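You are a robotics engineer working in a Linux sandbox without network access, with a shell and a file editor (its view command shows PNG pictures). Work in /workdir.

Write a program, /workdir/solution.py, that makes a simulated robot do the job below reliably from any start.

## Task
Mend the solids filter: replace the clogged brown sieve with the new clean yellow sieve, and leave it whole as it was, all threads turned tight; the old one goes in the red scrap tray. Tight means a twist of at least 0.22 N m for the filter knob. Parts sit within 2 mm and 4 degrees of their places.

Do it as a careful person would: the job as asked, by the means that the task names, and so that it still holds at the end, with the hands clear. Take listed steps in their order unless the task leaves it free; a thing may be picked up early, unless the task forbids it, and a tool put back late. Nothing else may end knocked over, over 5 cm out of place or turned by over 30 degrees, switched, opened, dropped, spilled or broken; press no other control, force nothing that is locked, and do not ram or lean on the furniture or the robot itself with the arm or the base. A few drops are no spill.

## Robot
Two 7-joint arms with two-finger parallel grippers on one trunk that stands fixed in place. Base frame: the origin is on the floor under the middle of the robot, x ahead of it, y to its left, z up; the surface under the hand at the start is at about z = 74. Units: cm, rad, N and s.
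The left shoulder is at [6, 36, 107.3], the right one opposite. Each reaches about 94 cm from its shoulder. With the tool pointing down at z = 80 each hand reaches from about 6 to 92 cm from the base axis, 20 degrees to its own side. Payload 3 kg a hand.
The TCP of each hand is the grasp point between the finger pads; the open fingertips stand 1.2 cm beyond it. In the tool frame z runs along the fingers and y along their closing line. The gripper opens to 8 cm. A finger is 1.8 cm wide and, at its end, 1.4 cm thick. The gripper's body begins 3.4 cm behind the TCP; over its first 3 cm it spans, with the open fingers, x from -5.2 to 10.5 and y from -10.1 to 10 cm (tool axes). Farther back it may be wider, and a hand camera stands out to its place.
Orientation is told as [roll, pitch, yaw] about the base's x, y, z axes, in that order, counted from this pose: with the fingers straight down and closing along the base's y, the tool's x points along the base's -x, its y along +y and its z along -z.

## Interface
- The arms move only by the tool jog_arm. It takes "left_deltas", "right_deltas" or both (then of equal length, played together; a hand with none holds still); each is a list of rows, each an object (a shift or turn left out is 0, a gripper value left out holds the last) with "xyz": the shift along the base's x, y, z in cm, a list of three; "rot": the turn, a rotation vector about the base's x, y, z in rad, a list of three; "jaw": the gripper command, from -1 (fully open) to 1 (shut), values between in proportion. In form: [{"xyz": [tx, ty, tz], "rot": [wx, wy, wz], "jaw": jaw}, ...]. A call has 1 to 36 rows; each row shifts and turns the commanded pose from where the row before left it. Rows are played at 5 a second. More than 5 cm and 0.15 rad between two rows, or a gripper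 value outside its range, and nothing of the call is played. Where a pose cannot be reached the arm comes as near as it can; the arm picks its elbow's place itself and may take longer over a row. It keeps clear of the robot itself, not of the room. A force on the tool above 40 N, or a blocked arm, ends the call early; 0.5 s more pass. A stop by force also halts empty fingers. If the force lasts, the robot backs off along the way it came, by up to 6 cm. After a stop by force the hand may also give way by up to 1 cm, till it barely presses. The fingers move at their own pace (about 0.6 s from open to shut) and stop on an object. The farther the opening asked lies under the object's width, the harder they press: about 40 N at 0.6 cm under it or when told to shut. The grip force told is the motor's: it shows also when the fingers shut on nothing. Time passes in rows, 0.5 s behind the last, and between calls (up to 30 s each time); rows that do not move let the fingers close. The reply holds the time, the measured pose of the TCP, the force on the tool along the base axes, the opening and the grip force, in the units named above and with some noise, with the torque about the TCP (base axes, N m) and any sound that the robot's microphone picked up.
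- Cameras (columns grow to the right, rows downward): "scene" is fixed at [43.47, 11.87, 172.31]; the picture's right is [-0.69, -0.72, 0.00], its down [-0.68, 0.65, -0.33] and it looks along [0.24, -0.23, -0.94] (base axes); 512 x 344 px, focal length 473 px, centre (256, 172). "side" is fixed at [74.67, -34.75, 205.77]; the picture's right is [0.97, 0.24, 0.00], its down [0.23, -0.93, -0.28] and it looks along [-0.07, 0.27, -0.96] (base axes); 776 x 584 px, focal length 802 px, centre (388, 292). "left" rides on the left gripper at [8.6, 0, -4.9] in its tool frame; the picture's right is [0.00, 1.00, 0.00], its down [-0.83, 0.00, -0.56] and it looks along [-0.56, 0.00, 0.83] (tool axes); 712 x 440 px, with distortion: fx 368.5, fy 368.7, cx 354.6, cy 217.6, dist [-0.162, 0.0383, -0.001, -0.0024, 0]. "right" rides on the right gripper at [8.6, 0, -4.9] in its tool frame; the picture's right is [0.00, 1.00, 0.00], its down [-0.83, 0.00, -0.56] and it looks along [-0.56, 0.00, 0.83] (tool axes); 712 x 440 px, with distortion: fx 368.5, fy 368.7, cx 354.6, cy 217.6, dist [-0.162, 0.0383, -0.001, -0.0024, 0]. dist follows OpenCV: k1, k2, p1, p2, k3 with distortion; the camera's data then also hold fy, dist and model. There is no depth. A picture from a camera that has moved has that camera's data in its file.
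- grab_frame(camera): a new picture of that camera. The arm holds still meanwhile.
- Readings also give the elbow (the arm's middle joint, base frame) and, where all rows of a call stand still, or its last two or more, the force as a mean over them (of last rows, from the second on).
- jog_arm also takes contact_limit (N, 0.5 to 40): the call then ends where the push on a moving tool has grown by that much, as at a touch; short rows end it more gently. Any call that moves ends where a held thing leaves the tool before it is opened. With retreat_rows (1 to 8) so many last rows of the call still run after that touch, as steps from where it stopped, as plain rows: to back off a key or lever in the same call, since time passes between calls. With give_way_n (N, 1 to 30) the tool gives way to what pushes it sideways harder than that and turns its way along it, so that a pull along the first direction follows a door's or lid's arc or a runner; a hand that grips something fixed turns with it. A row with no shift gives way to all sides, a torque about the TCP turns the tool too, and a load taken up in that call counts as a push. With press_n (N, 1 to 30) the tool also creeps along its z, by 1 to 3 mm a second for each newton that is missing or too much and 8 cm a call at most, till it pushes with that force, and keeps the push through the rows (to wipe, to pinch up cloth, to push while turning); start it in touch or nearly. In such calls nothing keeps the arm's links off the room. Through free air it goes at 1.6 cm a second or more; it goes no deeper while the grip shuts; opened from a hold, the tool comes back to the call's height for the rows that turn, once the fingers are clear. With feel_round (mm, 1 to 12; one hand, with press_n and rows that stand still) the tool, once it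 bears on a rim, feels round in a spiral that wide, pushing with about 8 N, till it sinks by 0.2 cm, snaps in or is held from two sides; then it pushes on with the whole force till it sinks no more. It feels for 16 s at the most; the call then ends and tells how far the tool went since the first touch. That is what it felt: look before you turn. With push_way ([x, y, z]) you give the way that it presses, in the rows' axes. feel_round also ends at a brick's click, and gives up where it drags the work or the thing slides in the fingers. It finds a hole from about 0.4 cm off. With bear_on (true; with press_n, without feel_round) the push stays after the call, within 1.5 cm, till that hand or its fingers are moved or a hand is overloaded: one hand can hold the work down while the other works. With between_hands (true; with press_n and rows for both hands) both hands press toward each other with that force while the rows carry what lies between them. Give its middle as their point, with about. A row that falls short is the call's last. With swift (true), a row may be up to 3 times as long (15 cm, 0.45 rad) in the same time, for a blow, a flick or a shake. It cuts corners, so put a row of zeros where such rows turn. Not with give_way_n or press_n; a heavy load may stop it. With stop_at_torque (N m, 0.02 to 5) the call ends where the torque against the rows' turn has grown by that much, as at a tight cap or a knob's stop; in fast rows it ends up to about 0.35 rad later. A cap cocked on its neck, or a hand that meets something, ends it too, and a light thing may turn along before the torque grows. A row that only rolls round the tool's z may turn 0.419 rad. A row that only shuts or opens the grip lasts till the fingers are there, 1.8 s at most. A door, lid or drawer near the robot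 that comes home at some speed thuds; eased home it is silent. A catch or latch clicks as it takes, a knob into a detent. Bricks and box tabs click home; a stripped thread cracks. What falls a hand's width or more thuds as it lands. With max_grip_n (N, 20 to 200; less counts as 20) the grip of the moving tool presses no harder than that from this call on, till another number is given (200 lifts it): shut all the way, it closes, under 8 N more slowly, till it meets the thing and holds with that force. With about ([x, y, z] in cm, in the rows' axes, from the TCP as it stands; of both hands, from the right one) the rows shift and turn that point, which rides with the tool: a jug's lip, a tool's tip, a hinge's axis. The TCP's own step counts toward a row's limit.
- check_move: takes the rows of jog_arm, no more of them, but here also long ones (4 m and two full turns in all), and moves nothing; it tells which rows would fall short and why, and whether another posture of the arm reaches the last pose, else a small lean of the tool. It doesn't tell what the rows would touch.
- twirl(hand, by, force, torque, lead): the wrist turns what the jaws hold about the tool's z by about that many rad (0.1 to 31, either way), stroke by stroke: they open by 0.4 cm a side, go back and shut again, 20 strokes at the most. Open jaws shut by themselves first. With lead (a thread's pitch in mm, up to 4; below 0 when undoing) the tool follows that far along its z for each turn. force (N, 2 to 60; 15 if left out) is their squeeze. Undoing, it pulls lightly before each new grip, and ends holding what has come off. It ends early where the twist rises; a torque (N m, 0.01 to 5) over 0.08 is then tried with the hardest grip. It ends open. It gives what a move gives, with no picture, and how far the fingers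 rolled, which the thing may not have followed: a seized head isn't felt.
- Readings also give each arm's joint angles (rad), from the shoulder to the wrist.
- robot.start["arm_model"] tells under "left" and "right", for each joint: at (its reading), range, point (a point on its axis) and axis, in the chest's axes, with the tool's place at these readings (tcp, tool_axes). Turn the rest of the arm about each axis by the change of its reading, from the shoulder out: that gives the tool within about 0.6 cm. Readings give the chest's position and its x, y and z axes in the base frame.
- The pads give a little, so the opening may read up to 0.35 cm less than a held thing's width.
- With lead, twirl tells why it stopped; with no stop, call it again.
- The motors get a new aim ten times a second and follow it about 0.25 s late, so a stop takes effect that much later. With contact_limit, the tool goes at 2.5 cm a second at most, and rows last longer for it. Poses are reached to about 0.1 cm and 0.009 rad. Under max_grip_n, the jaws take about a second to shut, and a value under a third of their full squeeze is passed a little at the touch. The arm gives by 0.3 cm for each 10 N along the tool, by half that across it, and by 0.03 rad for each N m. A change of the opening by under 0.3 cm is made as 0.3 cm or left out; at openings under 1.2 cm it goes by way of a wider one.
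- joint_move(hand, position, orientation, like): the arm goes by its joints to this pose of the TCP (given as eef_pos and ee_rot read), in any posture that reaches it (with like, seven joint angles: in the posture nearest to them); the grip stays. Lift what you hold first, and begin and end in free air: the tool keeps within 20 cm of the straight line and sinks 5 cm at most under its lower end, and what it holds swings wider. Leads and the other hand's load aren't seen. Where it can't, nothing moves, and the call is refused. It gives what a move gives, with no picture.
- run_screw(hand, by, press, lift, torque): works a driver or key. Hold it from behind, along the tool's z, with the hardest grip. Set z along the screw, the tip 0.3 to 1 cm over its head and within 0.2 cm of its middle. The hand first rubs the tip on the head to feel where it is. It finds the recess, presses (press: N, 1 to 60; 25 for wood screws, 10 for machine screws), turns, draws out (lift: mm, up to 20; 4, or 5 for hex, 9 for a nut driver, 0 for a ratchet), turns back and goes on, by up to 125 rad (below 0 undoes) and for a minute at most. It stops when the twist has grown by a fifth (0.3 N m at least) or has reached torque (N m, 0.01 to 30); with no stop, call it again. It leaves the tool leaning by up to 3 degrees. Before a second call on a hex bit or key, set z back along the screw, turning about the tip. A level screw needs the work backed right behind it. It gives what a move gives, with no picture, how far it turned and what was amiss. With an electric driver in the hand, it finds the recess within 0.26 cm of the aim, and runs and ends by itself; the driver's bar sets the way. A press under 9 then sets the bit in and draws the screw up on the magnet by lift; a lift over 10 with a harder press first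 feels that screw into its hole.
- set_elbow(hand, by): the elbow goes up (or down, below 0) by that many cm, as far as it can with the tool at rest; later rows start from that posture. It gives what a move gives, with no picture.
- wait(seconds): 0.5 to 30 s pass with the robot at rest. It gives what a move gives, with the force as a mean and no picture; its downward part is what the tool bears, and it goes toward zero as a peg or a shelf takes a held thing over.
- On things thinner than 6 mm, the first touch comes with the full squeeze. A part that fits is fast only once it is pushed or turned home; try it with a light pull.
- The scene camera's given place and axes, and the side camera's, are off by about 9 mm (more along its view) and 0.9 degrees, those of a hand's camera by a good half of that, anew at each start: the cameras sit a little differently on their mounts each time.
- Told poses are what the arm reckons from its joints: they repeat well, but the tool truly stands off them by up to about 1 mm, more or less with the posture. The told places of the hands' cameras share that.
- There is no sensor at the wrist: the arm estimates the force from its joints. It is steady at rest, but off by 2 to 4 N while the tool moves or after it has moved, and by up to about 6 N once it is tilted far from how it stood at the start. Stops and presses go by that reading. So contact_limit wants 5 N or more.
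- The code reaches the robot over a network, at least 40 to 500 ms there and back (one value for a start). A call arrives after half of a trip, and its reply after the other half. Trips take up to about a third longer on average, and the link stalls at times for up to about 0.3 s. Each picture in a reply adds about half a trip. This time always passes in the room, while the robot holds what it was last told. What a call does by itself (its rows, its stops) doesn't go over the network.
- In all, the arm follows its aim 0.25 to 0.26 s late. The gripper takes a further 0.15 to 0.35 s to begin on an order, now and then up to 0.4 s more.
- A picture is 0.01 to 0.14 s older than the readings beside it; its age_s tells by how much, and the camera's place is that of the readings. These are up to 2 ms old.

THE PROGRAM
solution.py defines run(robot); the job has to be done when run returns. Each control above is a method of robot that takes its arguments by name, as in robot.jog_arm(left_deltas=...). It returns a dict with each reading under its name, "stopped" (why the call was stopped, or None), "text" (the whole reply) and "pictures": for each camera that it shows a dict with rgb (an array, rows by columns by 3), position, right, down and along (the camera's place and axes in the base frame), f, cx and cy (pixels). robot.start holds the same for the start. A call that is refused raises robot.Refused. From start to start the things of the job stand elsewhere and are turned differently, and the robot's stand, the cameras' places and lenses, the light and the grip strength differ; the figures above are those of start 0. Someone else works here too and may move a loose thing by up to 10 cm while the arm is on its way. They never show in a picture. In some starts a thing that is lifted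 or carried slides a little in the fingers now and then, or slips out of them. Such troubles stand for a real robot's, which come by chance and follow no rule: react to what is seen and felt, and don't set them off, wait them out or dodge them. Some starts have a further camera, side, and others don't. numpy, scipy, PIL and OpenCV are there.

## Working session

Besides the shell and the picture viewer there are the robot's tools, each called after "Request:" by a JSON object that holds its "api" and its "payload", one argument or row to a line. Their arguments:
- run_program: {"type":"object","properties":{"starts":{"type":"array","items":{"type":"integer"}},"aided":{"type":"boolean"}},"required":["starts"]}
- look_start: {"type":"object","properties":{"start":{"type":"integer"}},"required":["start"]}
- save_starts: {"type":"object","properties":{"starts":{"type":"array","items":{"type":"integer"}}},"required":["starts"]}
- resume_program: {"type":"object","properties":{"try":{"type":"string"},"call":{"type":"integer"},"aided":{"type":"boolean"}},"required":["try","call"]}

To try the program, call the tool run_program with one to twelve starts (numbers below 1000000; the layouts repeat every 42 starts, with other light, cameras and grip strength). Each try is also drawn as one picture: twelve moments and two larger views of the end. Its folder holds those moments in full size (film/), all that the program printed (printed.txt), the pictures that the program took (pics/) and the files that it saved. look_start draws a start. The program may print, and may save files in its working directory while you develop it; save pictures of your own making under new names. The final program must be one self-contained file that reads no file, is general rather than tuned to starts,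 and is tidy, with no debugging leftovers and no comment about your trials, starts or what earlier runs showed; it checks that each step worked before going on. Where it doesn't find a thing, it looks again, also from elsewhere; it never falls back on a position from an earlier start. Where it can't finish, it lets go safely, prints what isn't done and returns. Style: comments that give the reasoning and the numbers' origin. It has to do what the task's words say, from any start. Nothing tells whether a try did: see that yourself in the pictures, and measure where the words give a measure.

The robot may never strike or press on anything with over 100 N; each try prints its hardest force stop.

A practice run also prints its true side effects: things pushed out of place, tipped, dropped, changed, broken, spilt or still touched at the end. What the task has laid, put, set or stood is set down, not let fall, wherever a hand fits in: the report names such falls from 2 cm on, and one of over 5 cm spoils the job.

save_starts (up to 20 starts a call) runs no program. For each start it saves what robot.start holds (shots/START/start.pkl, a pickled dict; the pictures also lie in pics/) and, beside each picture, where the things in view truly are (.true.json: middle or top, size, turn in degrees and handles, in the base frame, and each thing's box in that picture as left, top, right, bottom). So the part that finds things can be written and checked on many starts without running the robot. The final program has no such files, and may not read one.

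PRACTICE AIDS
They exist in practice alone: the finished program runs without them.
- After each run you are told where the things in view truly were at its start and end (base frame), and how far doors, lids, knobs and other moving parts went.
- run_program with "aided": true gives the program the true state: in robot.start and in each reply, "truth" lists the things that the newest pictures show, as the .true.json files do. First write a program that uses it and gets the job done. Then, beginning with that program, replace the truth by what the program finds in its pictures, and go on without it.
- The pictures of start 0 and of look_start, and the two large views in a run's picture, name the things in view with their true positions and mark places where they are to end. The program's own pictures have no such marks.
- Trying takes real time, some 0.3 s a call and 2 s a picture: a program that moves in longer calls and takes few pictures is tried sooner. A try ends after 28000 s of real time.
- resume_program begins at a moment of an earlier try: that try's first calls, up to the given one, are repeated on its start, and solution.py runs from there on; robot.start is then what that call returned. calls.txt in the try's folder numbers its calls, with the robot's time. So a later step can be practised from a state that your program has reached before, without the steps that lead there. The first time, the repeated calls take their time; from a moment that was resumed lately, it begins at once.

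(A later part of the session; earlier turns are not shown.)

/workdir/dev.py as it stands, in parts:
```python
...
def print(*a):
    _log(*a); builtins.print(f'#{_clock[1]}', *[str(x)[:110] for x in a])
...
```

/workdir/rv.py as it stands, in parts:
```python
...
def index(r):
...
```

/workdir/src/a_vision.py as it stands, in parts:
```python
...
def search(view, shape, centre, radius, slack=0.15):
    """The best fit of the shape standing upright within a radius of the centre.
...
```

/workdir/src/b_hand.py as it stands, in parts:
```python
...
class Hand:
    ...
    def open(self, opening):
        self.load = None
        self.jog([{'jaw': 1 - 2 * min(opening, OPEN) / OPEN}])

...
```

Request:
{"api": "run_program", "payload": {
  "starts": [300,301,302,303,304,305,306,307],
  "aided": true
}}

```text
start 300: the program ran to its end; ended at 954 s after 535 calls; force stops 0; side effects: none; picture: runs/027_start300/film.png
truly, at the start (base frame, cm): clean yellow sieve middle [52.8, 19.6, 77.4], turned 125.0 degrees; blue baffle middle [63.1, 3.5, 83.1], turned -90.0 degrees; clear filter lid middle [63.1, 3.5, 84.5], turned -90.0 degrees; filter knob middle [63.1, 3.5, 87.0], turned -90.0 degrees; clogged brown sieve middle [63.1, 3.5, 79.8], turned -90.0 degrees; filter scrap top [60.6, -20.0, 75.4], turned -90.0 degrees; red scrap tray middle [60.6, -20.0, 76.5], turned -90.0 degrees; solids filter bowl middle [63.1, 3.5, 81.2], turned -90.0 degrees; work board middle [66.1, 3.5, 74.8], turned -90.0 degrees
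truly, at the end (base frame, cm): clean yellow sieve middle [63.1, 3.5, 79.8], turned -57.0 degrees; blue baffle middle [63.1, 3.5, 83.1], turned -91.0 degrees; clear filter lid middle [63.1, 3.5, 84.5], turned -131.0 degrees; filter knob middle [63.1, 3.5, 87.0], turned 60.0 degrees; clogged brown sieve middle [60.6, -20.1, 77.8], turned -124.0 degrees; filter scrap top [60.6, -20.0, 75.4], turned -90.0 degrees
#260 Setback: PRACTICE DROP of the yellow sieve.
#376 Setback: PRACTICE DROP of the lid.
#535 The filter is mended.
#535 real s 1380 sim s 953.8

start 301: the program ran to its end; ended at 898 s after 480 calls; force stops 0; side effects: none; picture: runs/027_start301/film.png
truly, at the start (base frame, cm): clean yellow sieve middle [66.8, 15.9, 77.4], turned 82.0 degrees; blue baffle middle [78.1, -6.5, 83.1], turned -90.0 degrees; clear filter lid middle [78.1, -6.5, 84.5], turned -90.0 degrees; filter knob middle [78.1, -6.5, 87.0], turned -90.0 degrees; clogged brown sieve middle [78.1, -6.5, 79.8], turned -90.0 degrees; filter scrap top [75.6, -30.0, 75.4], turned -90.0 degrees; red scrap tray middle [75.6, -30.0, 76.5], turned -90.0 degrees
truly, at the end (base frame, cm): clean yellow sieve middle [78.1, -6.5, 79.8], turned 60.0 degrees; blue baffle middle [78.1, -6.5, 83.1], turned -90.0 degrees; clear filter lid middle [78.1, -6.5, 84.5], turned -85.0 degrees; filter knob middle [78.1, -6.5, 87.0], turned 78.0 degrees; clogged brown sieve middle [75.6, -30.1, 77.8], turned -107.0 degrees; filter scrap top [75.6, -30.0, 75.4], turned -90.0 degrees
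#228 Setback: PRACTICE DROP of the yellow sieve.
#268 Setback: the yellow sieve has slipped out of the fingers.
#410 Setback: PRACTICE DROP of the knob.
#480 The filter is mended.
#480 real s 1252 sim s 898.4

start 302: the program ran to its end; ended at 993 s after 559 calls; force stops 0; side effects: none; picture: runs/027_start302/film.png
truly, at the start (base frame, cm): clean yellow sieve middle [83.3, 27.5, 77.4], turned -71.0 degrees; blue baffle middle [78.1, 3.5, 83.1], turned -90.0 degrees; clear filter lid middle [78.1, 3.5, 84.5], turned -90.0 degrees; filter knob middle [78.1, 3.5, 87.0], turned -90.0 degrees; clogged brown sieve middle [78.1, 3.5, 79.8], turned -90.0 degrees; filter scrap top [75.6, -20.0, 75.4], turned -90.0 degrees; red scrap tray middle [75.6, -20.0, 76.5], turned -90.0 degrees; solids filter bowl middle [78.1, 3.5, 81.2], turned -90.0 degrees
truly, at the end (base frame, cm): clean yellow sieve middle [78.1, 3.5, 79.8], turned -85.0 degrees; blue baffle middle [78.1, 3.5, 83.1], turned -91.0 degrees; clear filter lid middle [78.1, 3.5, 84.5], turned -85.0 degrees; filter knob middle [78.1, 3.5, 87.0], turned -138.0 degrees; clogged brown sieve middle [75.7, -20.0, 77.8], turned -116.0 degrees; filter scrap top [75.6, -20.0, 75.4], turned -90.0 degrees
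#113 Setback: the knob has slipped out of the fingers.
#279 Setback: PRACTICE DROP of the baffle.
#441 Setback: the knob has slipped out of the fingers.
#484 Setback: PRACTICE DROP of the knob.
#559 The filter is mended.
#559 real s 1421 sim s 993.1

start 303: the program ran to its end; ended at 1370 s after 698 calls; force stops 0; side effects: none; picture: runs/027_start303/film.png
truly, at the start (base frame, cm): clean yellow sieve middle [57.8, 18.9, 77.4], turned 155.0 degrees; blue baffle middle [68.1, 3.5, 83.1], turned -90.0 degrees; clear filter lid middle [68.1, 3.5, 84.5], turned -90.0 degrees; filter knob middle [68.1, 3.5, 87.0], turned -90.0 degrees; clogged brown sieve middle [68.1, 3.5, 79.8], turned -90.0 degrees; filter scrap top [65.6, -20.0, 75.4], turned -90.0 degrees; red scrap tray middle [65.6, -20.0, 76.5], turned -90.0 degrees; solids filter bowl middle [68.1, 3.5, 81.2], turned -90.0 degrees; work board middle [71.1, 3.5, 74.8], turned -90.0 degrees
truly, at the end (base frame, cm): clean yellow sieve middle [68.1, 3.4, 79.8], turned 142.0 degrees; blue baffle middle [68.2, 3.5, 83.1], turned -91.0 degrees; clear filter lid middle [68.1, 3.4, 84.5], turned -125.0 degrees; filter knob middle [68.1, 3.5, 87.0], turned 48.0 degrees; clogged brown sieve middle [65.6, -20.0, 77.8], turned 3.0 degrees; filter scrap top [65.6, -20.0, 75.4], turned -90.0 degrees
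#227 Setback: PRACTICE DROP of the brown sieve.
#539 Setback: PRACTICE DROP of the lid.
#698 The filter is mended.
#698 real s 1873 sim s 1369.7

start 304: the program ran to its end; ended at 1291 s after 594 calls; force stops 0; side effects: none; picture: runs/027_start304/film.png
truly, at the start (base frame, cm): clean yellow sieve middle [79.9, 15.7, 77.4], turned 12.0 degrees; blue baffle middle [78.1, -6.5, 83.1], turned -90.0 degrees; clear filter lid middle [78.1, -6.5, 84.5], turned -90.0 degrees; filter knob middle [78.1, -6.5, 87.0], turned -90.0 degrees; clogged brown sieve middle [78.1, -6.5, 79.8], turned -90.0 degrees; filter scrap top [75.6, -30.0, 75.4], turned -90.0 degrees; red scrap tray middle [75.6, -30.0, 76.5], turned -90.0 degrees; solids filter bowl middle [78.1, -6.5, 81.2], turned -90.0 degrees
truly, at the end (base frame, cm): clean yellow sieve middle [78.1, -6.5, 79.8], turned 75.0 degrees; blue baffle middle [78.1, -6.5, 83.1], turned -91.0 degrees; clear filter lid middle [78.1, -6.5, 84.5], turned 45.0 degrees; filter knob middle [78.1, -6.5, 87.0], turned 92.0 degrees; clogged brown sieve middle [75.7, -30.1, 77.8], turned -107.0 degrees; filter scrap top [75.6, -30.0, 75.4], turned -90.0 degrees
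#232 Setback: the yellow sieve has slipped out of the fingers.
#339 Setback: PRACTICE DROP of the lid.
#594 The filter is mended.
#594 real s 1728 sim s 1290.7

start 305: the program ran to its end; ended at 1061 s after 611 calls; force stops 0; side effects: none; picture: runs/027_start305/film.png
truly, at the start (base frame, cm): clean yellow sieve middle [55.7, 6.9, 77.4], turned 103.0 degrees; blue baffle middle [68.1, -6.5, 83.1], turned -90.0 degrees; clear filter lid middle [68.1, -6.5, 84.5], turned -90.0 degrees; filter knob middle [68.1, -6.5, 87.0], turned -90.0 degrees; clogged brown sieve middle [68.1, -6.5, 79.8], turned -90.0 degrees; filter scrap top [65.6, -30.0, 75.4], turned -90.0 degrees; red scrap tray middle [65.6, -30.0, 76.5], turned -90.0 degrees; solids filter bowl middle [68.1, -6.5, 81.2], turned -90.0 degrees; work board middle [71.1, -6.5, 74.8], turned -90.0 degrees
truly, at the end (base frame, cm): clean yellow sieve middle [55.7, 6.9, 77.4], turned 103.0 degrees; blue baffle middle [46.2, -18.4, 74.9], turned -90.0 degrees; clear filter lid middle [46.4, 17.6, 75.6], turned -90.0 degrees; filter knob middle [46.1, -6.5, 74.8], turned -100.0 degrees; clogged brown sieve middle [43.6, -29.0, 76.5], turned 114.0 degrees; filter scrap top [65.6, -30.2, 75.4], turned -90.0 degrees
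#220 Setback: PRACTICE DROP of the brown sieve.
#249 Setback: the brown sieve is not between the fingers.
#278 Setback: the brown sieve is not between the fingers.
#308 Setback: the brown sieve is not between the fingers.
#355 Setback: the brown sieve has slipped out of the fingers.
#504 Setback: the right hand cannot hold out the brown sieve.
#510 Setback: the right hand cannot hold out the brown sieve.
#516 Setback: the right hand cannot hold out the brown sieve.
#522 Setback: the right hand cannot hold out the brown sieve.
#528 Setback: the right hand cannot hold out the brown sieve.
#534 Setback: the right hand cannot hold out the brown sieve.
#540 Setback: the right hand cannot hold out the brown sieve.
#546 Setback: the right hand cannot hold out the brown sieve.
#552 Setback: the right hand cannot hold out the brown sieve.
#558 Setback: the right hand cannot hold out the brown sieve.
#564 Setback: the right hand cannot hold out the brown sieve.
#570 Setback: the right hand cannot hold out the brown sieve.
#576 Setback: the right hand cannot hold out the brown sieve.
#582 Setback: the right hand cannot hold out the brown sieve.
#588 Setback: the right hand cannot hold out the brown sieve.
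#594 Setback: the right hand cannot hold out the brown sieve.
#608 While leaving: the brown sieve has slipped out of the fingers.
#611 Not done: the brown sieve is not in the tray; the yellow sieve is not fitted; the baffle is not fitted; the li
#611 real s 1361 sim s 1060.8

start 306: the program ran to its end; ended at 1221 s after 678 calls; force stops 0; side effects: none; picture: runs/027_start306/film.png
truly, at the start (base frame, cm): clean yellow sieve middle [65.1, 18.7, 77.4], turned 99.0 degrees; blue baffle middle [63.1, -6.5, 83.1], turned -90.0 degrees; clear filter lid middle [63.1, -6.5, 84.5], turned -90.0 degrees; filter knob middle [63.1, -6.5, 87.0], turned -90.0 degrees; clogged brown sieve middle [63.1, -6.5, 79.8], turned -90.0 degrees; filter scrap top [60.6, -30.0, 75.4], turned -90.0 degrees; red scrap tray middle [60.6, -30.0, 76.5], turned -90.0 degrees; solids filter bowl middle [63.1, -6.5, 81.2], turned -90.0 degrees; work board middle [66.1, -6.5, 74.8], turned -90.0 degrees
truly, at the end (base frame, cm): clean yellow sieve middle [63.0, -6.5, 79.8], turned 46.0 degrees; blue baffle middle [63.1, -6.5, 83.1], turned 91.0 degrees; clear filter lid middle [63.1, -6.5, 84.5], turned -85.0 degrees; filter knob middle [63.1, -6.5, 87.0], turned -121.0 degrees; clogged brown sieve middle [60.6, -30.0, 77.8], turned -125.0 degrees; filter scrap top [60.6, -30.0, 75.4], turned -90.0 degrees
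#158 Setback: PRACTICE DROP of the lid.
#377 Setback: the yellow sieve has slipped out of the fingers.
#379 Setback: the left hand was stopped on its way: stopped (left hand): the held thing left the tool; the commande
#459 Setback: PRACTICE DROP of the baffle.
#510 Setback: the right hand does not reach [27.6 18.2 94.3].
#678 The filter is mended.
#678 real s 1655 sim s 1220.4

start 307: the program ran to its end; ended at 858 s after 473 calls; force stops 0; side effects: none; picture: runs/027_start307/film.png
truly, at the start (base frame, cm): clean yellow sieve middle [68.9, 29.5, 77.4], turned -17.0 degrees; blue baffle middle [68.1, -1.5, 83.1], turned -90.0 degrees; clear filter lid middle [68.1, -1.5, 84.5], turned -90.0 degrees; filter knob middle [68.1, -1.5, 87.0], turned -90.0 degrees; clogged brown sieve middle [68.1, -1.5, 79.8], turned -90.0 degrees; filter scrap top [65.6, -25.0, 75.4], turned -90.0 degrees; red scrap tray middle [65.6, -25.0, 76.5], turned -90.0 degrees; solids filter bowl middle [68.1, -1.5, 81.2], turned -90.0 degrees; work board middle [71.1, -1.5, 74.8], turned -90.0 degrees
truly, at the end (base frame, cm): clean yellow sieve middle [68.2, -1.5, 79.8], turned -40.0 degrees; blue baffle middle [68.2, -1.4, 83.1], turned -90.0 degrees; clear filter lid middle [68.1, -1.5, 84.5], turned -91.0 degrees; filter knob middle [68.2, -1.4, 87.0], turned -133.0 degrees; clogged brown sieve middle [65.6, -25.4, 77.8], turned -159.0 degrees; filter scrap top [65.6, -25.3, 75.4], turned -90.0 degrees
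#218 Setback: PRACTICE DROP of the brown sieve.
#395 Setback: PRACTICE DROP of the knob.
#473 The filter is mended.
#473 real s 1289 sim s 858.0
```

```bash
cd /workdir && cat > rs.py <<'E'
import sys,glob,re
run=int(sys.argv[1]); only=sys.argv[2:]
for d in sorted(glob.glob(f'/workdir/runs/{run:03d}_*'),key=lambda d:int(d.split('start')[1])):
    s=d.split('start')[1]
    if only and s not in only: continue
    print('==',s); true={}; last=None; part=None
    for l in open(d+'/log.txt'):
        n=re.search(r'#(\d+)',l); n=n[1] if n else ''
        m=re.search(r'TRUE (.*?) (\[.*\]) (\S+) (\S+)',l)
        if m: true[m[1]]=(m[2],m[4]); continue
        out=None
        if 'Setback' in l or 'While' in l: out=l[l.index('#'):].split(None,1)[1].strip()[:100]
        m=re.search(r'> locate_fallen (.*)',l)
        if m: part=m[1].strip()
        if re.search(r' inspect ',l):
            t=next((v for k,v in true.items() if part in k),None); r=l.split('->')[1].strip(); mm=re.search(r' t([\d.]+)>',r)
            out=f'  {part}: {r.split(" y")[0]} tilt {float(mm[1])*57.3:.0f} {sup} true {t}' if mm else f'  miss {l.split("inspect")[1].split("->")[0]} {sup} true {t}'
        m=re.search(r'search_fallen.* (s[\d.]+) *$',l)
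        if m: sup=m[1]
        if re.search(r'> (take_anyhow|hand_over)',l): out='  '+l.split('>')[1].split()[0]
        if out and out!=last: print(' ',n,out)
        if out: last=out
E
python3 rs.py 27
```

```text
== 300
  260 Setback: PRACTICE DROP of the yellow sieve.
  291   yellow sieve: <[52.65  0.42 74.98] tilt 0 s0.98 true ('[52.6, 0.4, 77.4]', '0')
  376 Setback: PRACTICE DROP of the lid.
  405   lid: <[54.23 -1.48 75.63] tilt 10 s0.54 true ('[54.0, -1.6, 77.3]', '9')
  405   take_anyhow
  451   lid: <[41.11 -8.57 73.97] tilt 0 s0.65 true ('[41.1, -8.6, 75.6]', '0')
== 301
  228 Setback: PRACTICE DROP of the yellow sieve.
  255   yellow sieve: <[69.01  0.98 75.53] tilt 9 s0.97 true ('[68.6, 1.1, 78.0]', '9')
  255   take_anyhow
  268 Setback: the yellow sieve has slipped out of the fingers.
  289   yellow sieve: <[67.29  0.56 74.97] tilt 0 s0.99 true ('[67.2, 0.5, 77.4]', '0')
  410 Setback: PRACTICE DROP of the knob.
  431   knob: <[56.48  0.2  73.95] tilt 2 s0.85 true ('[56.5, 0.1, 74.8]', '0')
== 302
  113 Setback: the knob has slipped out of the fingers.
  134   knob: <[57.08  3.54 74.04] tilt 3 s0.88 true ('[57.1, 3.6, 74.8]', '0')
  279 Setback: PRACTICE DROP of the baffle.
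  308   baffle: <[69.16  8.33 75.79] tilt 10 s0.91 true ('[69.0, 8.3, 76.6]', '10')
  308   take_anyhow
  353   baffle: <[56.2  15.47 74.12] tilt 0 s0.86 true ('[56.2, 15.5, 74.9]', '0')
  441 Setback: the knob has slipped out of the fingers.
  463   knob: <[57.06  3.54 74.05] tilt 2 s0.84 true ('[57.1, 3.6, 74.8]', '0')
  484 Setback: PRACTICE DROP of the knob.
  505   knob: <[55.47 -1.94 74.08] tilt 2 s0.85 true ('[55.5, -1.9, 74.8]', '0')
== 303
  227 Setback: PRACTICE DROP of the brown sieve.
  260   miss  brown sieve [45.96 13.57 77.26] 0.40  s0.19 true ('[45.6, 31.7, 76.4]', '0')
  289   miss  brown sieve [ 47.19 -22.77  85.77] 0.40  s0.29 true ('[45.6, 31.7, 76.4]', '0')
  310   miss  brown sieve [43.59 13.15 80.81] 0.40  s0.15 true ('[45.6, 31.7, 76.4]', '0')
  336   miss  brown sieve [61.49  3.79 79.85] 0.40  s0.16 true ('[45.6, 31.7, 76.4]', '0')
  352   miss  brown sieve [61.39  3.85 80.6 ] 0.40  s0.16 true ('[45.6, 31.7, 76.4]', '0')
  376   miss  brown sieve [ 59.35 -19.8   79.07] 0.40  s0.19 true ('[45.6, 31.7, 76.4]', '0')
  393   miss  brown sieve [ 59.44 -19.5   80.48] 0.40  s0.20 true ('[45.6, 31.7, 76.4]', '0')
  417   brown sieve: <[45.65 31.68 74.01] tilt 0 s0.98 true ('[45.6, 31.7, 76.4]', '0')
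  539 Setback: PRACTICE DROP of the lid.
  568   lid: <[59.35 -1.99 75.67] tilt 9 s0.58 true ('[59.1, -2.1, 77.3]', '9')
  568   take_anyhow
  617   lid: <[46.09 -8.59 74.04] tilt 0 s0.81 true ('[46.1, -8.6, 75.6]', '0')
== 304
  232 Setback: the yellow sieve has slipped out of the fingers.
  258   yellow sieve: <[74.49  9.64 74.98] tilt 0 s0.97 true ('[74.5, 9.5, 77.4]', '0')
  339 Setback: PRACTICE DROP of the lid.
  365   miss  lid [79.13 -7.08 76.4 ] 0.40  s0.15 true ('[56.1, 5.5, 75.6]', '0')
  388   miss  lid [78.52 -6.93 77.78] 0.40  s0.16 true ('[56.1, 5.5, 75.6]', '0')
  405   miss  lid [79.76 -6.98 75.67] 0.40  s0.18 true ('[56.1, 5.5, 75.6]', '0')
  428   miss  lid [77.35 -6.18 75.96] 0.40  s0.14 true ('[56.1, 5.5, 75.6]', '0')
  451   lid: <[60.81  4.44 77.3 ] tilt 180 s0.56 true ('[56.1, 5.5, 75.6]', '0')
  451   take_anyhow
  460   hand_over
  512   lid: <[ 56.1  -18.3   73.98] tilt 0 s0.72 true ('[56.1, -18.4, 75.6]', '0')
== 305
  220 Setback: PRACTICE DROP of the brown sieve.
  241   brown sieve: <[ 67.17 -18.39  79.56] tilt 142 s0.83 true ('[66.6, -19.8, 77.5]', '142')
  241   take_anyhow
  249 Setback: the brown sieve is not between the fingers.
  271   brown sieve: <[ 67.89 -16.55  79.49] tilt 142 s0.75 true ('[67.6, -18.1, 77.5]', '142')
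  271   take_anyhow
  278 Setback: the brown sieve is not between the fingers.
  301   brown sieve: <[ 66.37 -16.17  79.54] tilt 141 s0.80 true ('[65.4, -17.4, 77.6]', '141')
  301   take_anyhow
  308 Setback: the brown sieve is not between the fingers.
  331   brown sieve: <[ 66.46 -16.18  79.56] tilt 142 s0.80 true ('[65.5, -17.4, 77.6]', '141')
  331   take_anyhow
  341   hand_over
  355 Setback: the brown sieve has slipped out of the fingers.
  379   miss  brown sieve [53.48  6.18 80.3 ] 0.40  s0.90 true ('[37.3, 15.6, 76.6]', '141')
  401   miss  brown sieve [55.64  6.23 76.74] 0.40  s0.93 true ('[37.3, 15.6, 76.6]', '141')
  418   miss  brown sieve [53.65  7.03 80.17] 0.40  s0.99 true ('[37.3, 15.6, 76.6]', '141')
  440   miss  brown sieve [ 45.97 -16.68  76.85] 0.40  s0.22 true ('[37.3, 15.6, 76.6]', '141')
  457   miss  brown sieve [54.57  4.99 79.96] 0.40  s0.36 true ('[37.3, 15.6, 76.6]', '141')
  487   brown sieve: <[38.37 16.78 78.61] tilt 141 s0.86 true ('[37.3, 15.6, 76.6]', '141')
  487   take_anyhow
  496   hand_over
  504 Setback: the right hand cannot hold out the brown sieve.
  504   hand_over
  510 Setback: the right hand cannot hold out the brown sieve.
  510   hand_over
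  516 Setback: the right hand cannot hold out the brown sieve.
  516   hand_over
  522 Setback: the right hand cannot hold out the brown sieve.
  522   hand_over
  528 Setback: the right hand cannot hold out the brown sieve.
  528   hand_over
  534 Setback: the right hand cannot hold out the brown sieve.
  534   hand_over
  540 Setback: the right hand cannot hold out the brown sieve.
  540   hand_over
  546 Setback: the right hand cannot hold out the brown sieve.
  546   hand_over
  552 Setback: the right hand cannot hold out the brown sieve.
  552   hand_over
  558 Setback: the right hand cannot hold out the brown sieve.
  558   hand_over
  564 Setback: the right hand cannot hold out the brown sieve.
  564   hand_over
  570 Setback: the right hand cannot hold out the brown sieve.
  570   hand_over
  576 Setback: the right hand cannot hold out the brown sieve.
  576   hand_over
  582 Setback: the right hand cannot hold out the brown sieve.
  582   hand_over
  588 Setback: the right hand cannot hold out the brown sieve.
  588   hand_over
  594 Setback: the right hand cannot hold out the brown sieve.
  608 While leaving: the brown sieve has slipped out of the fingers.
== 306
  158 Setback: PRACTICE DROP of the lid.
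  182   miss  lid [66.12 -7.31 76.92] 0.40  s0.16 true ('[63.1, -6.5, 84.5]', '0')
  199   miss  lid [62.88 -6.81 81.08] 0.40  s0.22 true ('[63.1, -6.5, 84.5]', '0')
  221   lid: <[43.49 -3.67 77.3 ] tilt 180 s0.67 true ('[63.1, -6.5, 84.5]', '0')
  221   take_anyhow
  229   hand_over
  281   lid: <[41.04 -6.57 74.03] tilt 0 s0.80 true ('[41.1, -6.6, 75.6]', '0')
  377 Setback: the yellow sieve has slipped out of the fingers.
  379 Setback: the left hand was stopped on its way: stopped (left hand): the held thing left the tool; th
  401   yellow sieve: <[58.28 12.68 75.  ] tilt 0 s0.95 true ('[58.2, 12.6, 77.4]', '0')
  459 Setback: PRACTICE DROP of the baffle.
  480   baffle: <[46.05 -6.7  75.72] tilt 25 s0.75 true ('[46.5, -6.7, 76.5]', '25')
  480   take_anyhow
  510 Setback: the right hand does not reach [27.6 18.2 94.3].
  546   baffle: <[41.2  17.72 74.03] tilt 0 s0.89 true ('[41.2, 17.7, 74.9]', '0')
== 307
  218 Setback: PRACTICE DROP of the brown sieve.
  241   brown sieve: <[ 61.92 -12.7   74.92] tilt 0 s0.97 true ('[61.9, -12.7, 77.4]', '0')
  395 Setback: PRACTICE DROP of the knob.
  416   knob: <[44.68 -5.67 73.95] tilt 2 s0.83 true ('[44.7, -5.7, 74.8]', '0')
```

```bash
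cd /workdir && wc -l src/*.py && cat mk.sh mkd.sh && cat src/a_vision.py
```

```text
  488 src/a_vision.py
  276 src/b_hand.py
  813 src/c_job.py
   33 src/d_drop.py
   48 src/d_exp.py
   21 src/d_full_old.py
 1679 total
#!/bin/bash
cd /workdir; cat src/a_vision.py src/b_hand.py src/c_job.py "$@" dev.py > solution.py; python3 -m py_compile solution.py
#!/bin/bash
cd /workdir; sed "s/'MODE'/'$1'/; s/COUNT/$2/" src/d_drop.py > /tmp/dd.py; ./mk.sh /tmp/dd.py
"""Change the sieve of the solids filter.

The filter is a stack on a threaded rod: sieve, baffle, lid, knob. It is taken
apart from the top, the brown sieve is set into the scrap tray, the yellow one
goes onto the rod, and the stack is built up again and screwed tight.

Everything is found in the hand cameras' pictures by fitting the edges of the
parts. Lengths are in cm, angles in rad, forces in N.
"""
import copy
import math
from collections import namedtuple

import cv2
import numpy as np
from scipy.spatial import KDTree
from scipy.spatial.transform import Rotation

UP = np.array([0.0, 0.0, 1.0])


class Setback(Exception):
    """A step did not go as it should."""


class DeadEnd(Setback):
    """A setback that trying again will hardly mend."""


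# --------------------------------------------------------------------- poses

def turn(vector):
    return Rotation.from_rotvec(vector).as_matrix()


def turn_vector(matrix):
    return Rotation.from_matrix(matrix).as_rotvec()


def wrap(angle, period=2 * math.pi):
    return (angle + period / 2) % period - period / 2


def apart(a, b):
    """Distance as seen from above."""
    return math.hypot(a[0] - b[0], a[1] - b[1])


class Pose:
    """A place p and the axes R of a thing; called, it carries points along."""

    def __init__(self, p, R=np.eye(3)):
        self.p, self.R = np.array(p, float), R

    def __call__(self, points):
        return points @ self.R.T + self.p

    def __matmul__(self, other):
        return Pose(self(other.p), self.R @ other.R)

    def inverse(self):
        return Pose(-self.p @ self.R, self.R.T)

    def nudged(self, step):
        return Pose(self.p + step[:3], turn(step[3:]) @ self.R)

    @property
    def yaw(self):
        return math.atan2(self.R[1, 0] - self.R[0, 1], self.R[0, 0] + self.R[1, 1])

    @property
    def tilt(self):
        return math.acos(np.clip(self.R[2, 2], -1, 1))


def upright(p, yaw=0.0):
    return Pose(p, turn(yaw * UP))


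# -------------------------------------------------------------------- shapes
# An edge has a hue: the mix of red, green and blue that is stronger on its
# inner side than on its outer one. Bare metal mirrors its surroundings, so its
# edges may go either way.

LIGHT = np.array([1.0, 1.0, 1.0]) / 3
DARK = -LIGHT
YELLOW = np.array([0.5, 0.5, -1.0])
BROWN = np.array([0.0, 1.0, -1.0])
BLUE = np.array([-1.0, 0.0, 1.0])
CYAN = np.array([0.0, 0.5, 0.5])
RED = np.array([1.0, -0.5, -0.5])
EITHER = np.zeros(3)

# Some edges only stand out on the side that faces the camera, or away from it.
# That is said for a view from above; from below the sides change places.
NEAR, FAR, ALL = 1, -1, 0


def ring(radius, z, hue, side=ALL, lobes=0, depth=0.0):
    """Points, tangents, outward normals, hues and sides of a level circle."""
    count = 96 if lobes else int(np.clip(24 * radius, 18, 72))
    angle = np.arange(count) * 2 * math.pi / count
    out = np.stack([np.cos(angle), np.sin(angle), np.zeros(count)], 1)
    r = (radius + depth * np.cos(lobes * angle))[:, None]
    along = np.cross(UP, out) - out * (depth * lobes * np.sin(lobes * angle))[:, None] / r
    return out * r + z * UP, along, out, np.tile(hue, (count, 1)), np.full(count, side)


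def bar(start, end, out, hue, side=ALL, count=8):
    """The same for a straight edge."""
    along = np.subtract(end, start) / math.dist(start, end)
    rows = [np.tile(np.asarray(v, float), (count, 1)) for v in (along, out, hue)]
    return np.linspace(start, end, count), *rows, np.full(count, side)


def copies(edge, *matrices):
    """A straight edge, turned or mirrored by each of the matrices."""
    return [(*(v @ m.T for v in edge[:3]), *edge[3:]) for m in matrices]


class Shape:
    """The edges of a thing, with its foot at the origin.

    solids are tubes (inner radius, outer radius, bottom, top) that hide what
    lies behind them; period is the turn after which it looks the same again.
    """

    def __init__(self, name, edges, solids=(), period=0.0):
        self.name, self.solids, self.period = name, solids, period
        self.at, self.along, self.out, self.hue, self.side = map(np.concatenate, zip(*edges))

    def seen_from(self, eye):
        """Which edge points show from a place given in the shape's own axes."""
        sight = eye - self.at
        shown = self.side * np.sum(sight * self.out, 1) * sight[:, 2] >= 0
        sight /= np.linalg.norm(sight, axis=1, keepdims=True)
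        ray = self.at[:, None] + sight[:, None] * np.arange(0.15, 12, 0.1)[:, None]
        r, z = np.hypot(ray[..., 0], ray[..., 1]), ray[..., 2]
        for inner, outer, bottom, top in self.solids:
            shown &= ~((r > inner) & (r < outer) & (z > bottom) & (z < top)).any(1)
        return shown


# The sizes below were measured on the parts, in close views from several sides.
ROD_TOP = 12.5  # above the filter's foot
QUARTERS = [turn(k * math.pi / 2 * UP) for k in range(4)]
BOWL_SOLIDS = [(4.4, 4.8, 0, 8.35), (0, 0.5, 0, ROD_TOP)]
BOWL_RIM = ring(5.02, 8.38, DARK, FAR)
THROUGH_LID = [BOWL_RIM, ring(5.16, 8.5, LIGHT, NEAR), ring(3.08, 7.5, -BLUE),
               ring(1.48, 9.77, -BLUE, NEAR)]
BOSS_SOLID = (0, 1.45, 9.8, 11.17)


def knob_outline(foot):
    return [ring(1.93, foot + 1.6, DARK, FAR, 12, 0.048),
            ring(1.93, foot + 0.59, DARK, NEAR, 12, 0.048)]


def sieve(name, hue, outside):
    return Shape(name,
                 [ring(3.99, 2.62, outside), ring(3.67, 2.62, DARK), ring(1.09, 4.8, hue),
                  ring(0.43, 4.8, -hue), ring(3.98, 0.14, outside, NEAR)],
                 [(3.72, 3.96, 0, 2.58), (0.5, 1.06, 0, 4.77)])


# The open bowl shows its rim with the black sealing ring in it.
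OPEN_BOWL = Shape('open bowl',
                  [BOWL_RIM, ring(4.8, 8.53, DARK, NEAR), ring(4.55, 8.53, LIGHT),
                   ring(4.28, 8.38, DARK)], BOWL_SOLIDS)
LIDDED_BOWL = Shape('bowl with its lid', THROUGH_LID + [ring(1.48, 11.2, EITHER)],
                    BOWL_SOLIDS + [BOSS_SOLID])
WHOLE_FILTER = Shape('filter', THROUGH_LID + knob_outline(11.19),
                     BOWL_SOLIDS + [BOSS_SOLID, (0, 1.85, 11.85, 12.76)], math.pi / 6)
CLOSED_BOWL = Shape('filter with its knob anywhere on the rod', THROUGH_LID,
                    BOWL_SOLIDS + [BOSS_SOLID, (0, 2.0, 11.2, 14.0)])
KNOB_SHAPE = Shape('knob', knob_outline(0) + [ring(0.41, 1.6, DARK)],
             [(0.5, 1.7, 0.62, 1.57)], math.pi / 6)
LID_EDGES = [ring(5.16, 0.67, CYAN, NEAR), ring(1.475, 3.3, EITHER), ring(1.475, 1.85, EITHER, NEAR),
             ring(0.44, 3.3, DARK)]
LID_SHAPE = Shape('lid', LID_EDGES + [ring(5.16, 1.5, CYAN, FAR)], [(0.5, 1.45, 1.88, 3.27)])
BAFFLE_SHAPE = Shape('baffle',
               [ring(4.08, 0.29, BLUE, FAR), ring(4.08, 0.22, BLUE, NEAR), ring(3.08, 0.26, -BLUE),
                ring(1.18, 1.8, CYAN), ring(0.435, 1.8, -CYAN)]
               + copies(bar((1.5, 0.4, 0.26), (2.8, 0.4, 0.26), (0, 1, 0), BLUE), *QUARTERS)
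               + copies(bar((1.5, -0.4, 0.26), (2.8, -0.4, 0.26), (0, -1, 0), BLUE), *QUARTERS),
               [(0.5, 1.15, 0, 1.77)], math.pi / 2)
NEW_SIEVE_SHAPE = sieve('yellow sieve', YELLOW, YELLOW)
OLD_SIEVE_SHAPE = sieve('brown sieve', LIGHT, EITHER)


def drum(radius, bottom, top, hue):
    return [ring(radius, top, hue, FAR), ring(radius, bottom, hue, NEAR)]


def fallen_sieve(name, hue):
    return Shape(name,
                 drum(3.98, 0.05, 2.62, hue) + [ring(3.67, 2.62, DARK), ring(1.09, 4.8, EITHER),
                                                ring(0.43, 4.8, DARK), ring(0.47, 0, DARK)],
                 [(3.72, 3.93, 0.1, 2.58), (0.5, 1.06, 0.1, 4.77), (0, 3.93, 0.06, 0.3)])


# A part that has fallen may show any side. These shapes leave out lobes and spokes.
FALLEN_KNOB = Shape('knob',
                    drum(1.93, 0.59, 1.6, DARK)
                    + [ring(1.2, 0, EITHER), ring(0.41, 1.6, DARK), ring(0.43, 0, DARK)],
                    [(0, 1.85, 0.62, 1.57), (0, 1.15, 0.03, 0.62)])
FALLEN_LID = Shape('lid',
                   drum(5.16, 0.62, 1.5, CYAN) + [ring(4.55, 1.65, CYAN), ring(3.78, 0.05, -CYAN)]
                   + [ring(r, z, hue) for r, hue in ((1.475, EITHER), (0.44, DARK)) for z in (1.8, 3.3)],
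                   [(0, 1.45, 1.83, 3.27)])
FALLEN_BAFFLE = Shape('baffle',
                      drum(4.08, 0.05, 0.29, BLUE) + [ring(3.08, 0.15, -BLUE), ring(1.18, 1.8, CYAN),
                                                      ring(0.435, 1.8, -CYAN), ring(0.435, 0, -CYAN)],
                      [(0, 1.15, 0.03, 1.77)])
FALLEN_NEW_SIEVE = fallen_sieve('yellow sieve', YELLOW)
FALLEN_OLD_SIEVE = fallen_sieve('brown sieve', BROWN)

TRAY = Shape('scrap tray',
             [edge for z, side in ((2.9, FAR), (0.3, NEAR)) for edge in
              copies(bar((6.5, -6, z), (6.5, 6, z), (1, 0, 0), RED, side, 20), *QUARTERS[::2])
              + copies(bar((-5, 7.5, z), (5, 7.5, z), (0, 1, 0), RED, side, 20), *QUARTERS[::2])],
             period=math.pi)

BOTH_FINGERS = np.eye(3), np.diag([1.0, -1.0, 1.0])


def pads(opening):
    """The outline of the dark finger pads that faces the camera, in tool axes."""
    y = opening / 2
    edges = [bar((0.85, y + 0.3, 0.958), (0.85, y + 0.85, 0.958), (0, 0, 1), DARK),
             bar((0.87, y + 0.945, 0.9), (0.9, y + 0.941, -0.3), (0, 1, 0), DARK),
             bar((0.6, y + 0.818, -0.6), (-0.6, y + 0.818, -0.6), (0, 1, 0), DARK),
             bar((-0.9, y + 0.3, -0.557), (-0.9, y + 0.8, -0.557), (-1, 0, 0), DARK)]
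    return Shape('pads', [one for edge in edges for one in copies(edge, *BOTH_FINGERS)])


def finger_blocks(opening):
    """Corners of blocks that enclose the fingers: pad, shank and root."""
    outlines = [[(-0.1, 1.3), (1.5, 1.3), (1.5, -0.75), (-0.1, -0.75)],
                [(0.7, -0.3), (1.5, -0.3), (2.8, -2.4), (1.2, -2.4)],
                [(0.0, -2.4), (2.8, -2.4), (2.8, -3.4), (0.0, -3.4)]]
    return [np.array([(x, opening / 2 + y, z) for x in (-1.05, 1.05) for y, z in outline]) @ mirror
            for outline in outlines for mirror in BOTH_FINGERS]


# -------------------------------------------------------------------- seeing

class View:
    """A hand camera's picture, with where the tool was when it was taken."""

    def __init__(self, picture, tool, opening, mount):
        self.lens = picture
        self.rgb = cv2.GaussianBlur(np.asarray(picture['rgb'], np.float32), (0, 0), 0.8)
        self.tool, self.opening, self.mount = tool, opening, mount
        self.blocks = [tool(block) for block in finger_blocks(opening)]

    @property
    def camera(self):
        return self.tool @ self.mount

    def project(self, points, mount=None):
        camera = self.tool @ (mount or self.mount)
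        local = (points - camera.p) @ camera.R
        depth = np.maximum(local[..., 2], 0.1)
        x, y = local[..., 0] / depth, local[..., 1] / depth
        k1, k2, p1, p2, k3 = self.lens['dist']
        r2 = x * x + y * y
        radial = 1 + r2 * (k1 + r2 * (k2 + r2 * k3))
        u = x * radial + 2 * p1 * x * y + p2 * (r2 + 2 * x * x)
        v = y * radial + 2 * p2 * x * y + p1 * (r2 + 2 * y * y)
        return np.stack([self.lens['f'] * u + self.lens['cx'],
                         self.lens['fy'] * v + self.lens['cy']], -1)

    def clear_pixels(self, fingers=False):
        """Where the room is seen: off the border, the fingers and what they hold."""
        clear = np.ones(self.rgb.shape[:2], np.uint8)
        for block in [] if fingers else self.blocks:
            corners = np.clip(self.project(block), -1e4, 1e4).astype(np.int32)
            cv2.fillConvexPoly(clear, cv2.convexHull(corners), 0)
        return cv2.erode(clear, np.ones((7, 7)), borderValue=0) > 0

    def only_red(self):
        """A copy that shows nothing but the outline of the largest red patch."""
        r, g, b = np.moveaxis(self.rgb, 2, 0)
        # Brown and yellow have more green than blue; red has not.
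        red = (r - g > 12 + 2 * np.abs(g - b)) & (r > 1.25 * g)
        patches = cv2.findContours(red.astype(np.uint8), cv2.RETR_EXTERNAL, cv2.CHAIN_APPROX_SIMPLE)[0]
        view = copy.copy(self)
        view.rgb = np.zeros_like(self.rgb)
        if patches:
            cv2.fillConvexPoly(view.rgb, cv2.convexHull(max(patches, key=cv2.contourArea)), (100, 0, 0))
        view.rgb = cv2.GaussianBlur(view.rgb, (0, 0), 1.0)
        return view

    def outline(self, points, along, out):
        """Pixels of edge points, and the outward normals there."""
        pixel = self.project(points)
        normal = (self.project(points + 0.02 * along) - pixel)[..., ::-1] * (1, -1)
        outward = np.sum((self.project(points + 0.02 * out) - pixel) * normal, -1, keepdims=True)
        length = np.linalg.norm(normal, axis=-1, keepdims=True) + 1e-9
        return pixel, normal * np.sign(outward) / length


def pick_pixels(image, pixel):
    u = np.clip(pixel[..., 0] + 0.5, 0, image.shape[1] - 1).astype(int)
    v = np.clip(pixel[..., 1] + 0.5, 0, image.shape[0] - 1).astype(int)
    return image[v, u]


def grid(centre, radius, step):
    """Level places within a radius of the centre."""
    line = np.arange(-radius, radius + step / 2, step)
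    offsets = np.array([(x, y, 0) for x in line for y in line])
    return offsets[np.linalg.norm(offsets, axis=1) <= radius] + centre


def scan(view, shape, places, turns, step, middle=None):
    """Score from -1 to 1 of the shape in each turn (rows) and place (columns).

    An edge point counts where the picture changes across it in the right hue
    and direction. Faint and strong edges count alike from about 8 grey levels
    on, so that a strong foreign edge cannot outweigh a whole faint outline.
    With a middle, the places are that point's, and the turns may show any side.
    """
    eye = view.camera.p
    pixels_per_step = step * view.lens['f'] / np.linalg.norm(places.mean(0) - eye)
    blur = max(1.0, 0.45 * pixels_per_step)
    smooth = cv2.GaussianBlur(view.rgb, (0, 0), blur)
    slope = np.stack(np.gradient(smooth, axis=(1, 0)), 2) * 2.5 * blur
    clear = view.clear_pixels(shape.name == 'pads')
    scores = []
    for R in turns:
        some, origin, side = np.arange(0, len(shape.at), 1 + len(shape.at) // 130), 0, shape.side
        if middle is not None:
            some = np.flatnonzero(shape.seen_from(middle + (eye - places.mean(0)) @ R))
            some, origin, side = some[::1 + len(some) // 70], middle, 0 * side
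        at, along, out = (v[some] @ R.T for v in (shape.at - origin, shape.along, shape.out))
        either = ~shape.hue[some].any(1)
        hue = np.where(either[:, None], LIGHT, shape.hue[some])
        for chunk in np.array_split(places, 1 + len(places) // 500):
            points = chunk[:, None] + at
            facing = side[some] * np.sum((eye - points) * out, -1) >= 0
            pixel, normal = view.outline(points, along, out)
            change = np.einsum('mnac,nc->mna', pick_pixels(slope, pixel), hue)
            agree = -np.sum(change * normal, -1) / np.sqrt(np.sum(change ** 2, -1) + 16)
            agree = np.where(either, np.abs(agree), agree) ** 3
            seen = facing & pick_pixels(clear, pixel)
            scores.append((agree * seen).sum(1) / np.maximum(seen.sum(1), 0.6 * facing.sum(1)))
    return np.concatenate(scores).reshape(len(turns), -1)


Match = namedtuple('Match', 'points pixel normal weight')


def match_edges(view, shape, pose, reach):
    """For each edge point that shows, the picture's best edge within reach pixels."""
    points = pose(shape.at)
    pixel, normal = view.outline(points, shape.along @ pose.R.T, shape.out @ pose.R.T)
    shown = shape.seen_from(pose.inverse()(view.camera.p))
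    shown &= pick_pixels(view.clear_pixels(shape.name == 'pads'), pixel)
    points, pixel, normal, hue = points[shown], pixel[shown], normal[shown], shape.hue[shown]
    if not shown.any():
        return Match(points, pixel, normal, np.zeros(0))

    # Colour profiles across the edge in half pixels, each five pixels broad.
    steps = np.arange(-reach - 1, reach + 1.1, 0.5)
    profile = 0
    for aside in range(-2, 3):
        middle = pixel + aside * normal[:, ::-1] * (1, -1)
        where = (middle[:, None] + steps[:, None] * normal[:, None]).astype(np.float32)
        profile = profile + cv2.remap(view.rgb, where, None, cv2.INTER_LINEAR,
                                      borderMode=cv2.BORDER_REPLICATE) / 5
    jump, steps = profile[:, :-4] - profile[:, 4:], steps[2:-2]
    strength = np.where(hue.any(1)[:, None], np.einsum('nsc,nc->ns', jump, hue),
                        np.linalg.norm(jump, axis=2) / math.sqrt(3))

    # The peak, preferring near ones, refined by a parabola through three samples.
    peak = np.argmax(strength * np.exp(-0.25 * (steps / reach) ** 2), 1)
    inner = np.clip(peak, 1, len(steps) - 2)
    before, top, after = (strength[np.arange(len(peak)), inner + k] for k in (-1, 0, 1))
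    bend = np.minimum(before - 2 * top + after, -1e-6)
    offset = steps[inner] + 0.5 * np.clip((before - after) / (2 * bend), -1, 1)
    # Grain makes steps of up to 3 grey levels; from 13 on an edge is beyond doubt.
    weight = np.where(peak == inner, np.clip((top - 3) / 10, 0, 1), 0)
    return Match(points, pixel + offset[:, None] * normal, normal, weight)


Fit = namedtuple('Fit', 'pose support')


def fit(views, shape, pose, spread, reaches=(6, 4, 3, 2, 2), mount_spread=None):
    """Move the shape onto the edges in the views (robust least squares).

    spread is how far each of the three shifts and three turns may be off
    beforehand. With mount_spread, the camera's seat on the hand is fitted
    along, held also by the finger pads, and is left in the views. The support
    is the share of edge points that end within a pixel of a real edge.
    """
    mount = views[0].mount
    spread = np.concatenate([spread, np.zeros(6) if mount_spread is None else mount_spread])
    free = np.flatnonzero(spread)
    state = np.zeros(12)
    for reach in reaches:
        now = pose.nudged(state[:6])
        terms = [(view, match_edges(view, shape, now, reach), True) for view in views]
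        if mount_spread is not None:
            terms += [(view, match_edges(view, pads(view.opening), view.tool, reach), False)
                      for view in views]
        weight = np.concatenate([found.weight for _, found, _ in terms])

        def misses(x):
            shift, seat = pose.nudged(x[:6]) @ now.inverse(), mount.nudged(x[6:])
            return np.concatenate([
                np.sum((view.project(shift(found.points) if moves else found.points, seat)
                        - found.pixel) * found.normal, 1) for view, found, moves in terms])

        for _ in range(3):
            miss = misses(state)
            slope = np.stack([misses(state + 1e-4 * np.eye(12)[k]) - miss for k in free], 1) / 1e-4
            weighted = slope.T * weight ** 2 / (1 + (4 * miss / reach) ** 2)
            prior = spread[free] ** -2.0
            state[free] -= np.linalg.solve(weighted @ slope + np.diag(prior),
                                           weighted @ miss + prior * state[free])
        if mount_spread is not None:
            for view in views:
                view.mount = mount.nudged(state[6:])
    good = (np.abs(misses(state)) < 1) & (weight > 0.1)
    return Fit(pose.nudged(state[:6]), good.sum() / max(len(good), 0.25 * len(shape.at)))


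def search(view, shape, centre, radius, slack=0.15):
    """The best fit of the shape standing upright within a radius of the centre.

    slack is how far the height of its foot may differ from the centre's.
    """
    step = 0.5 if shape is TRAY else 0.3 if radius > 15 else 0.2
    places = grid(centre, radius, step)
    if radius > 5:  # a wide search leaves out what is not in sight or, for the tray, not red
        pixel = view.project(places)
        likely = pick_pixels(view.rgb @ RED > 20 if shape is TRAY else view.clear_pixels(), pixel)
        places = places[likely] if likely.any() else places[:1]
    yaws = np.arange(0, shape.period or 1, min(shape.period / 6, 0.1) or 1)
    turns = [turn(yaw * UP) for yaw in yaws]
    # Only the tray's outline changes much with its turn.
    scores = scan(view, shape, places, turns if shape is TRAY else turns[:1], step).max(0)
    spread = 1, 1, slack, 0, 0, 0.2 * bool(shape.period)
    best = Fit(Pose(centre), 0.0)
    for _ in range(3):
        place = places[np.argmax(scores)]
        scores[np.linalg.norm(places - place, axis=1) < 1.0] = -1
        yaw = yaws[np.argmax(scan(view, shape, place[None], turns, step))]
        found = fit([view], shape, upright(place, yaw), spread)
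        best = max(best, found, key=lambda f: f.support)
    return best


def search_fallen(views, shape, middles, step):
    """The best fit of the shape in any attitude, with its middle near one of the places."""
    # 140 directions for its axis, 0.3 rad apart: each a golden angle on from the last.
    tilts = np.arccos(np.linspace(1, -1, 140))
    turns = [turn(2.4 * k * UP) @ turn((0, tilt, 0)) for k, tilt in enumerate(tilts)]
    middle = UP * shape.at[:, 2].max() / 2
    scores = sum(scan(view, shape, middles, turns, step, middle) for view in views)
    axes = np.array(turns)[..., 2]
    best = Fit(Pose(middles[0]), 0.0)
    for _ in range(8):
        k, at = np.unravel_index(np.argmax(scores), scores.shape)
        scores[np.ix_(axes @ axes[k] > 0.8, np.linalg.norm(middles - middles[at], axis=1) < 1.2)] = -9
        start = Pose(middles[at] - turns[k] @ middle, turns[k])
        found = fit(views, shape, start, (1, 1, 1, 0.2, 0.2, 0.2), (9, 6, 4, 3, 2, 2))
        best = max(best, found, key=lambda f: f.support)
    return best


def mount_by_pads(view):
    """The camera's seat, shifted to where the finger pads look as they do in the view."""
    shifts = np.concatenate([grid(z * UP, 1.8, 0.12) for z in np.arange(-2.2, 2.3, 0.14)])
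    scores = scan(view, pads(view.opening), view.tool(-shifts), [view.tool.R], 0.12)
    return Pose(view.mount.p + shifts[np.argmax(scores)], view.mount.R)


def is_bare(view, centre, radius):
    """Whether a patch of the table is in sight and free of edges."""
    pixel = view.project(grid(centre, radius, 0.08))
    seen = pick_pixels(view.clear_pixels(), pixel)
    smooth = cv2.GaussianBlur(view.rgb, (0, 0), 1.2)
    slope = np.hypot(*np.gradient(smooth, axis=(0, 1))).max(2)
    return seen.mean() > 0.5 and np.mean(pick_pixels(slope, pixel)[seen] > 3.5) < 0.01
```

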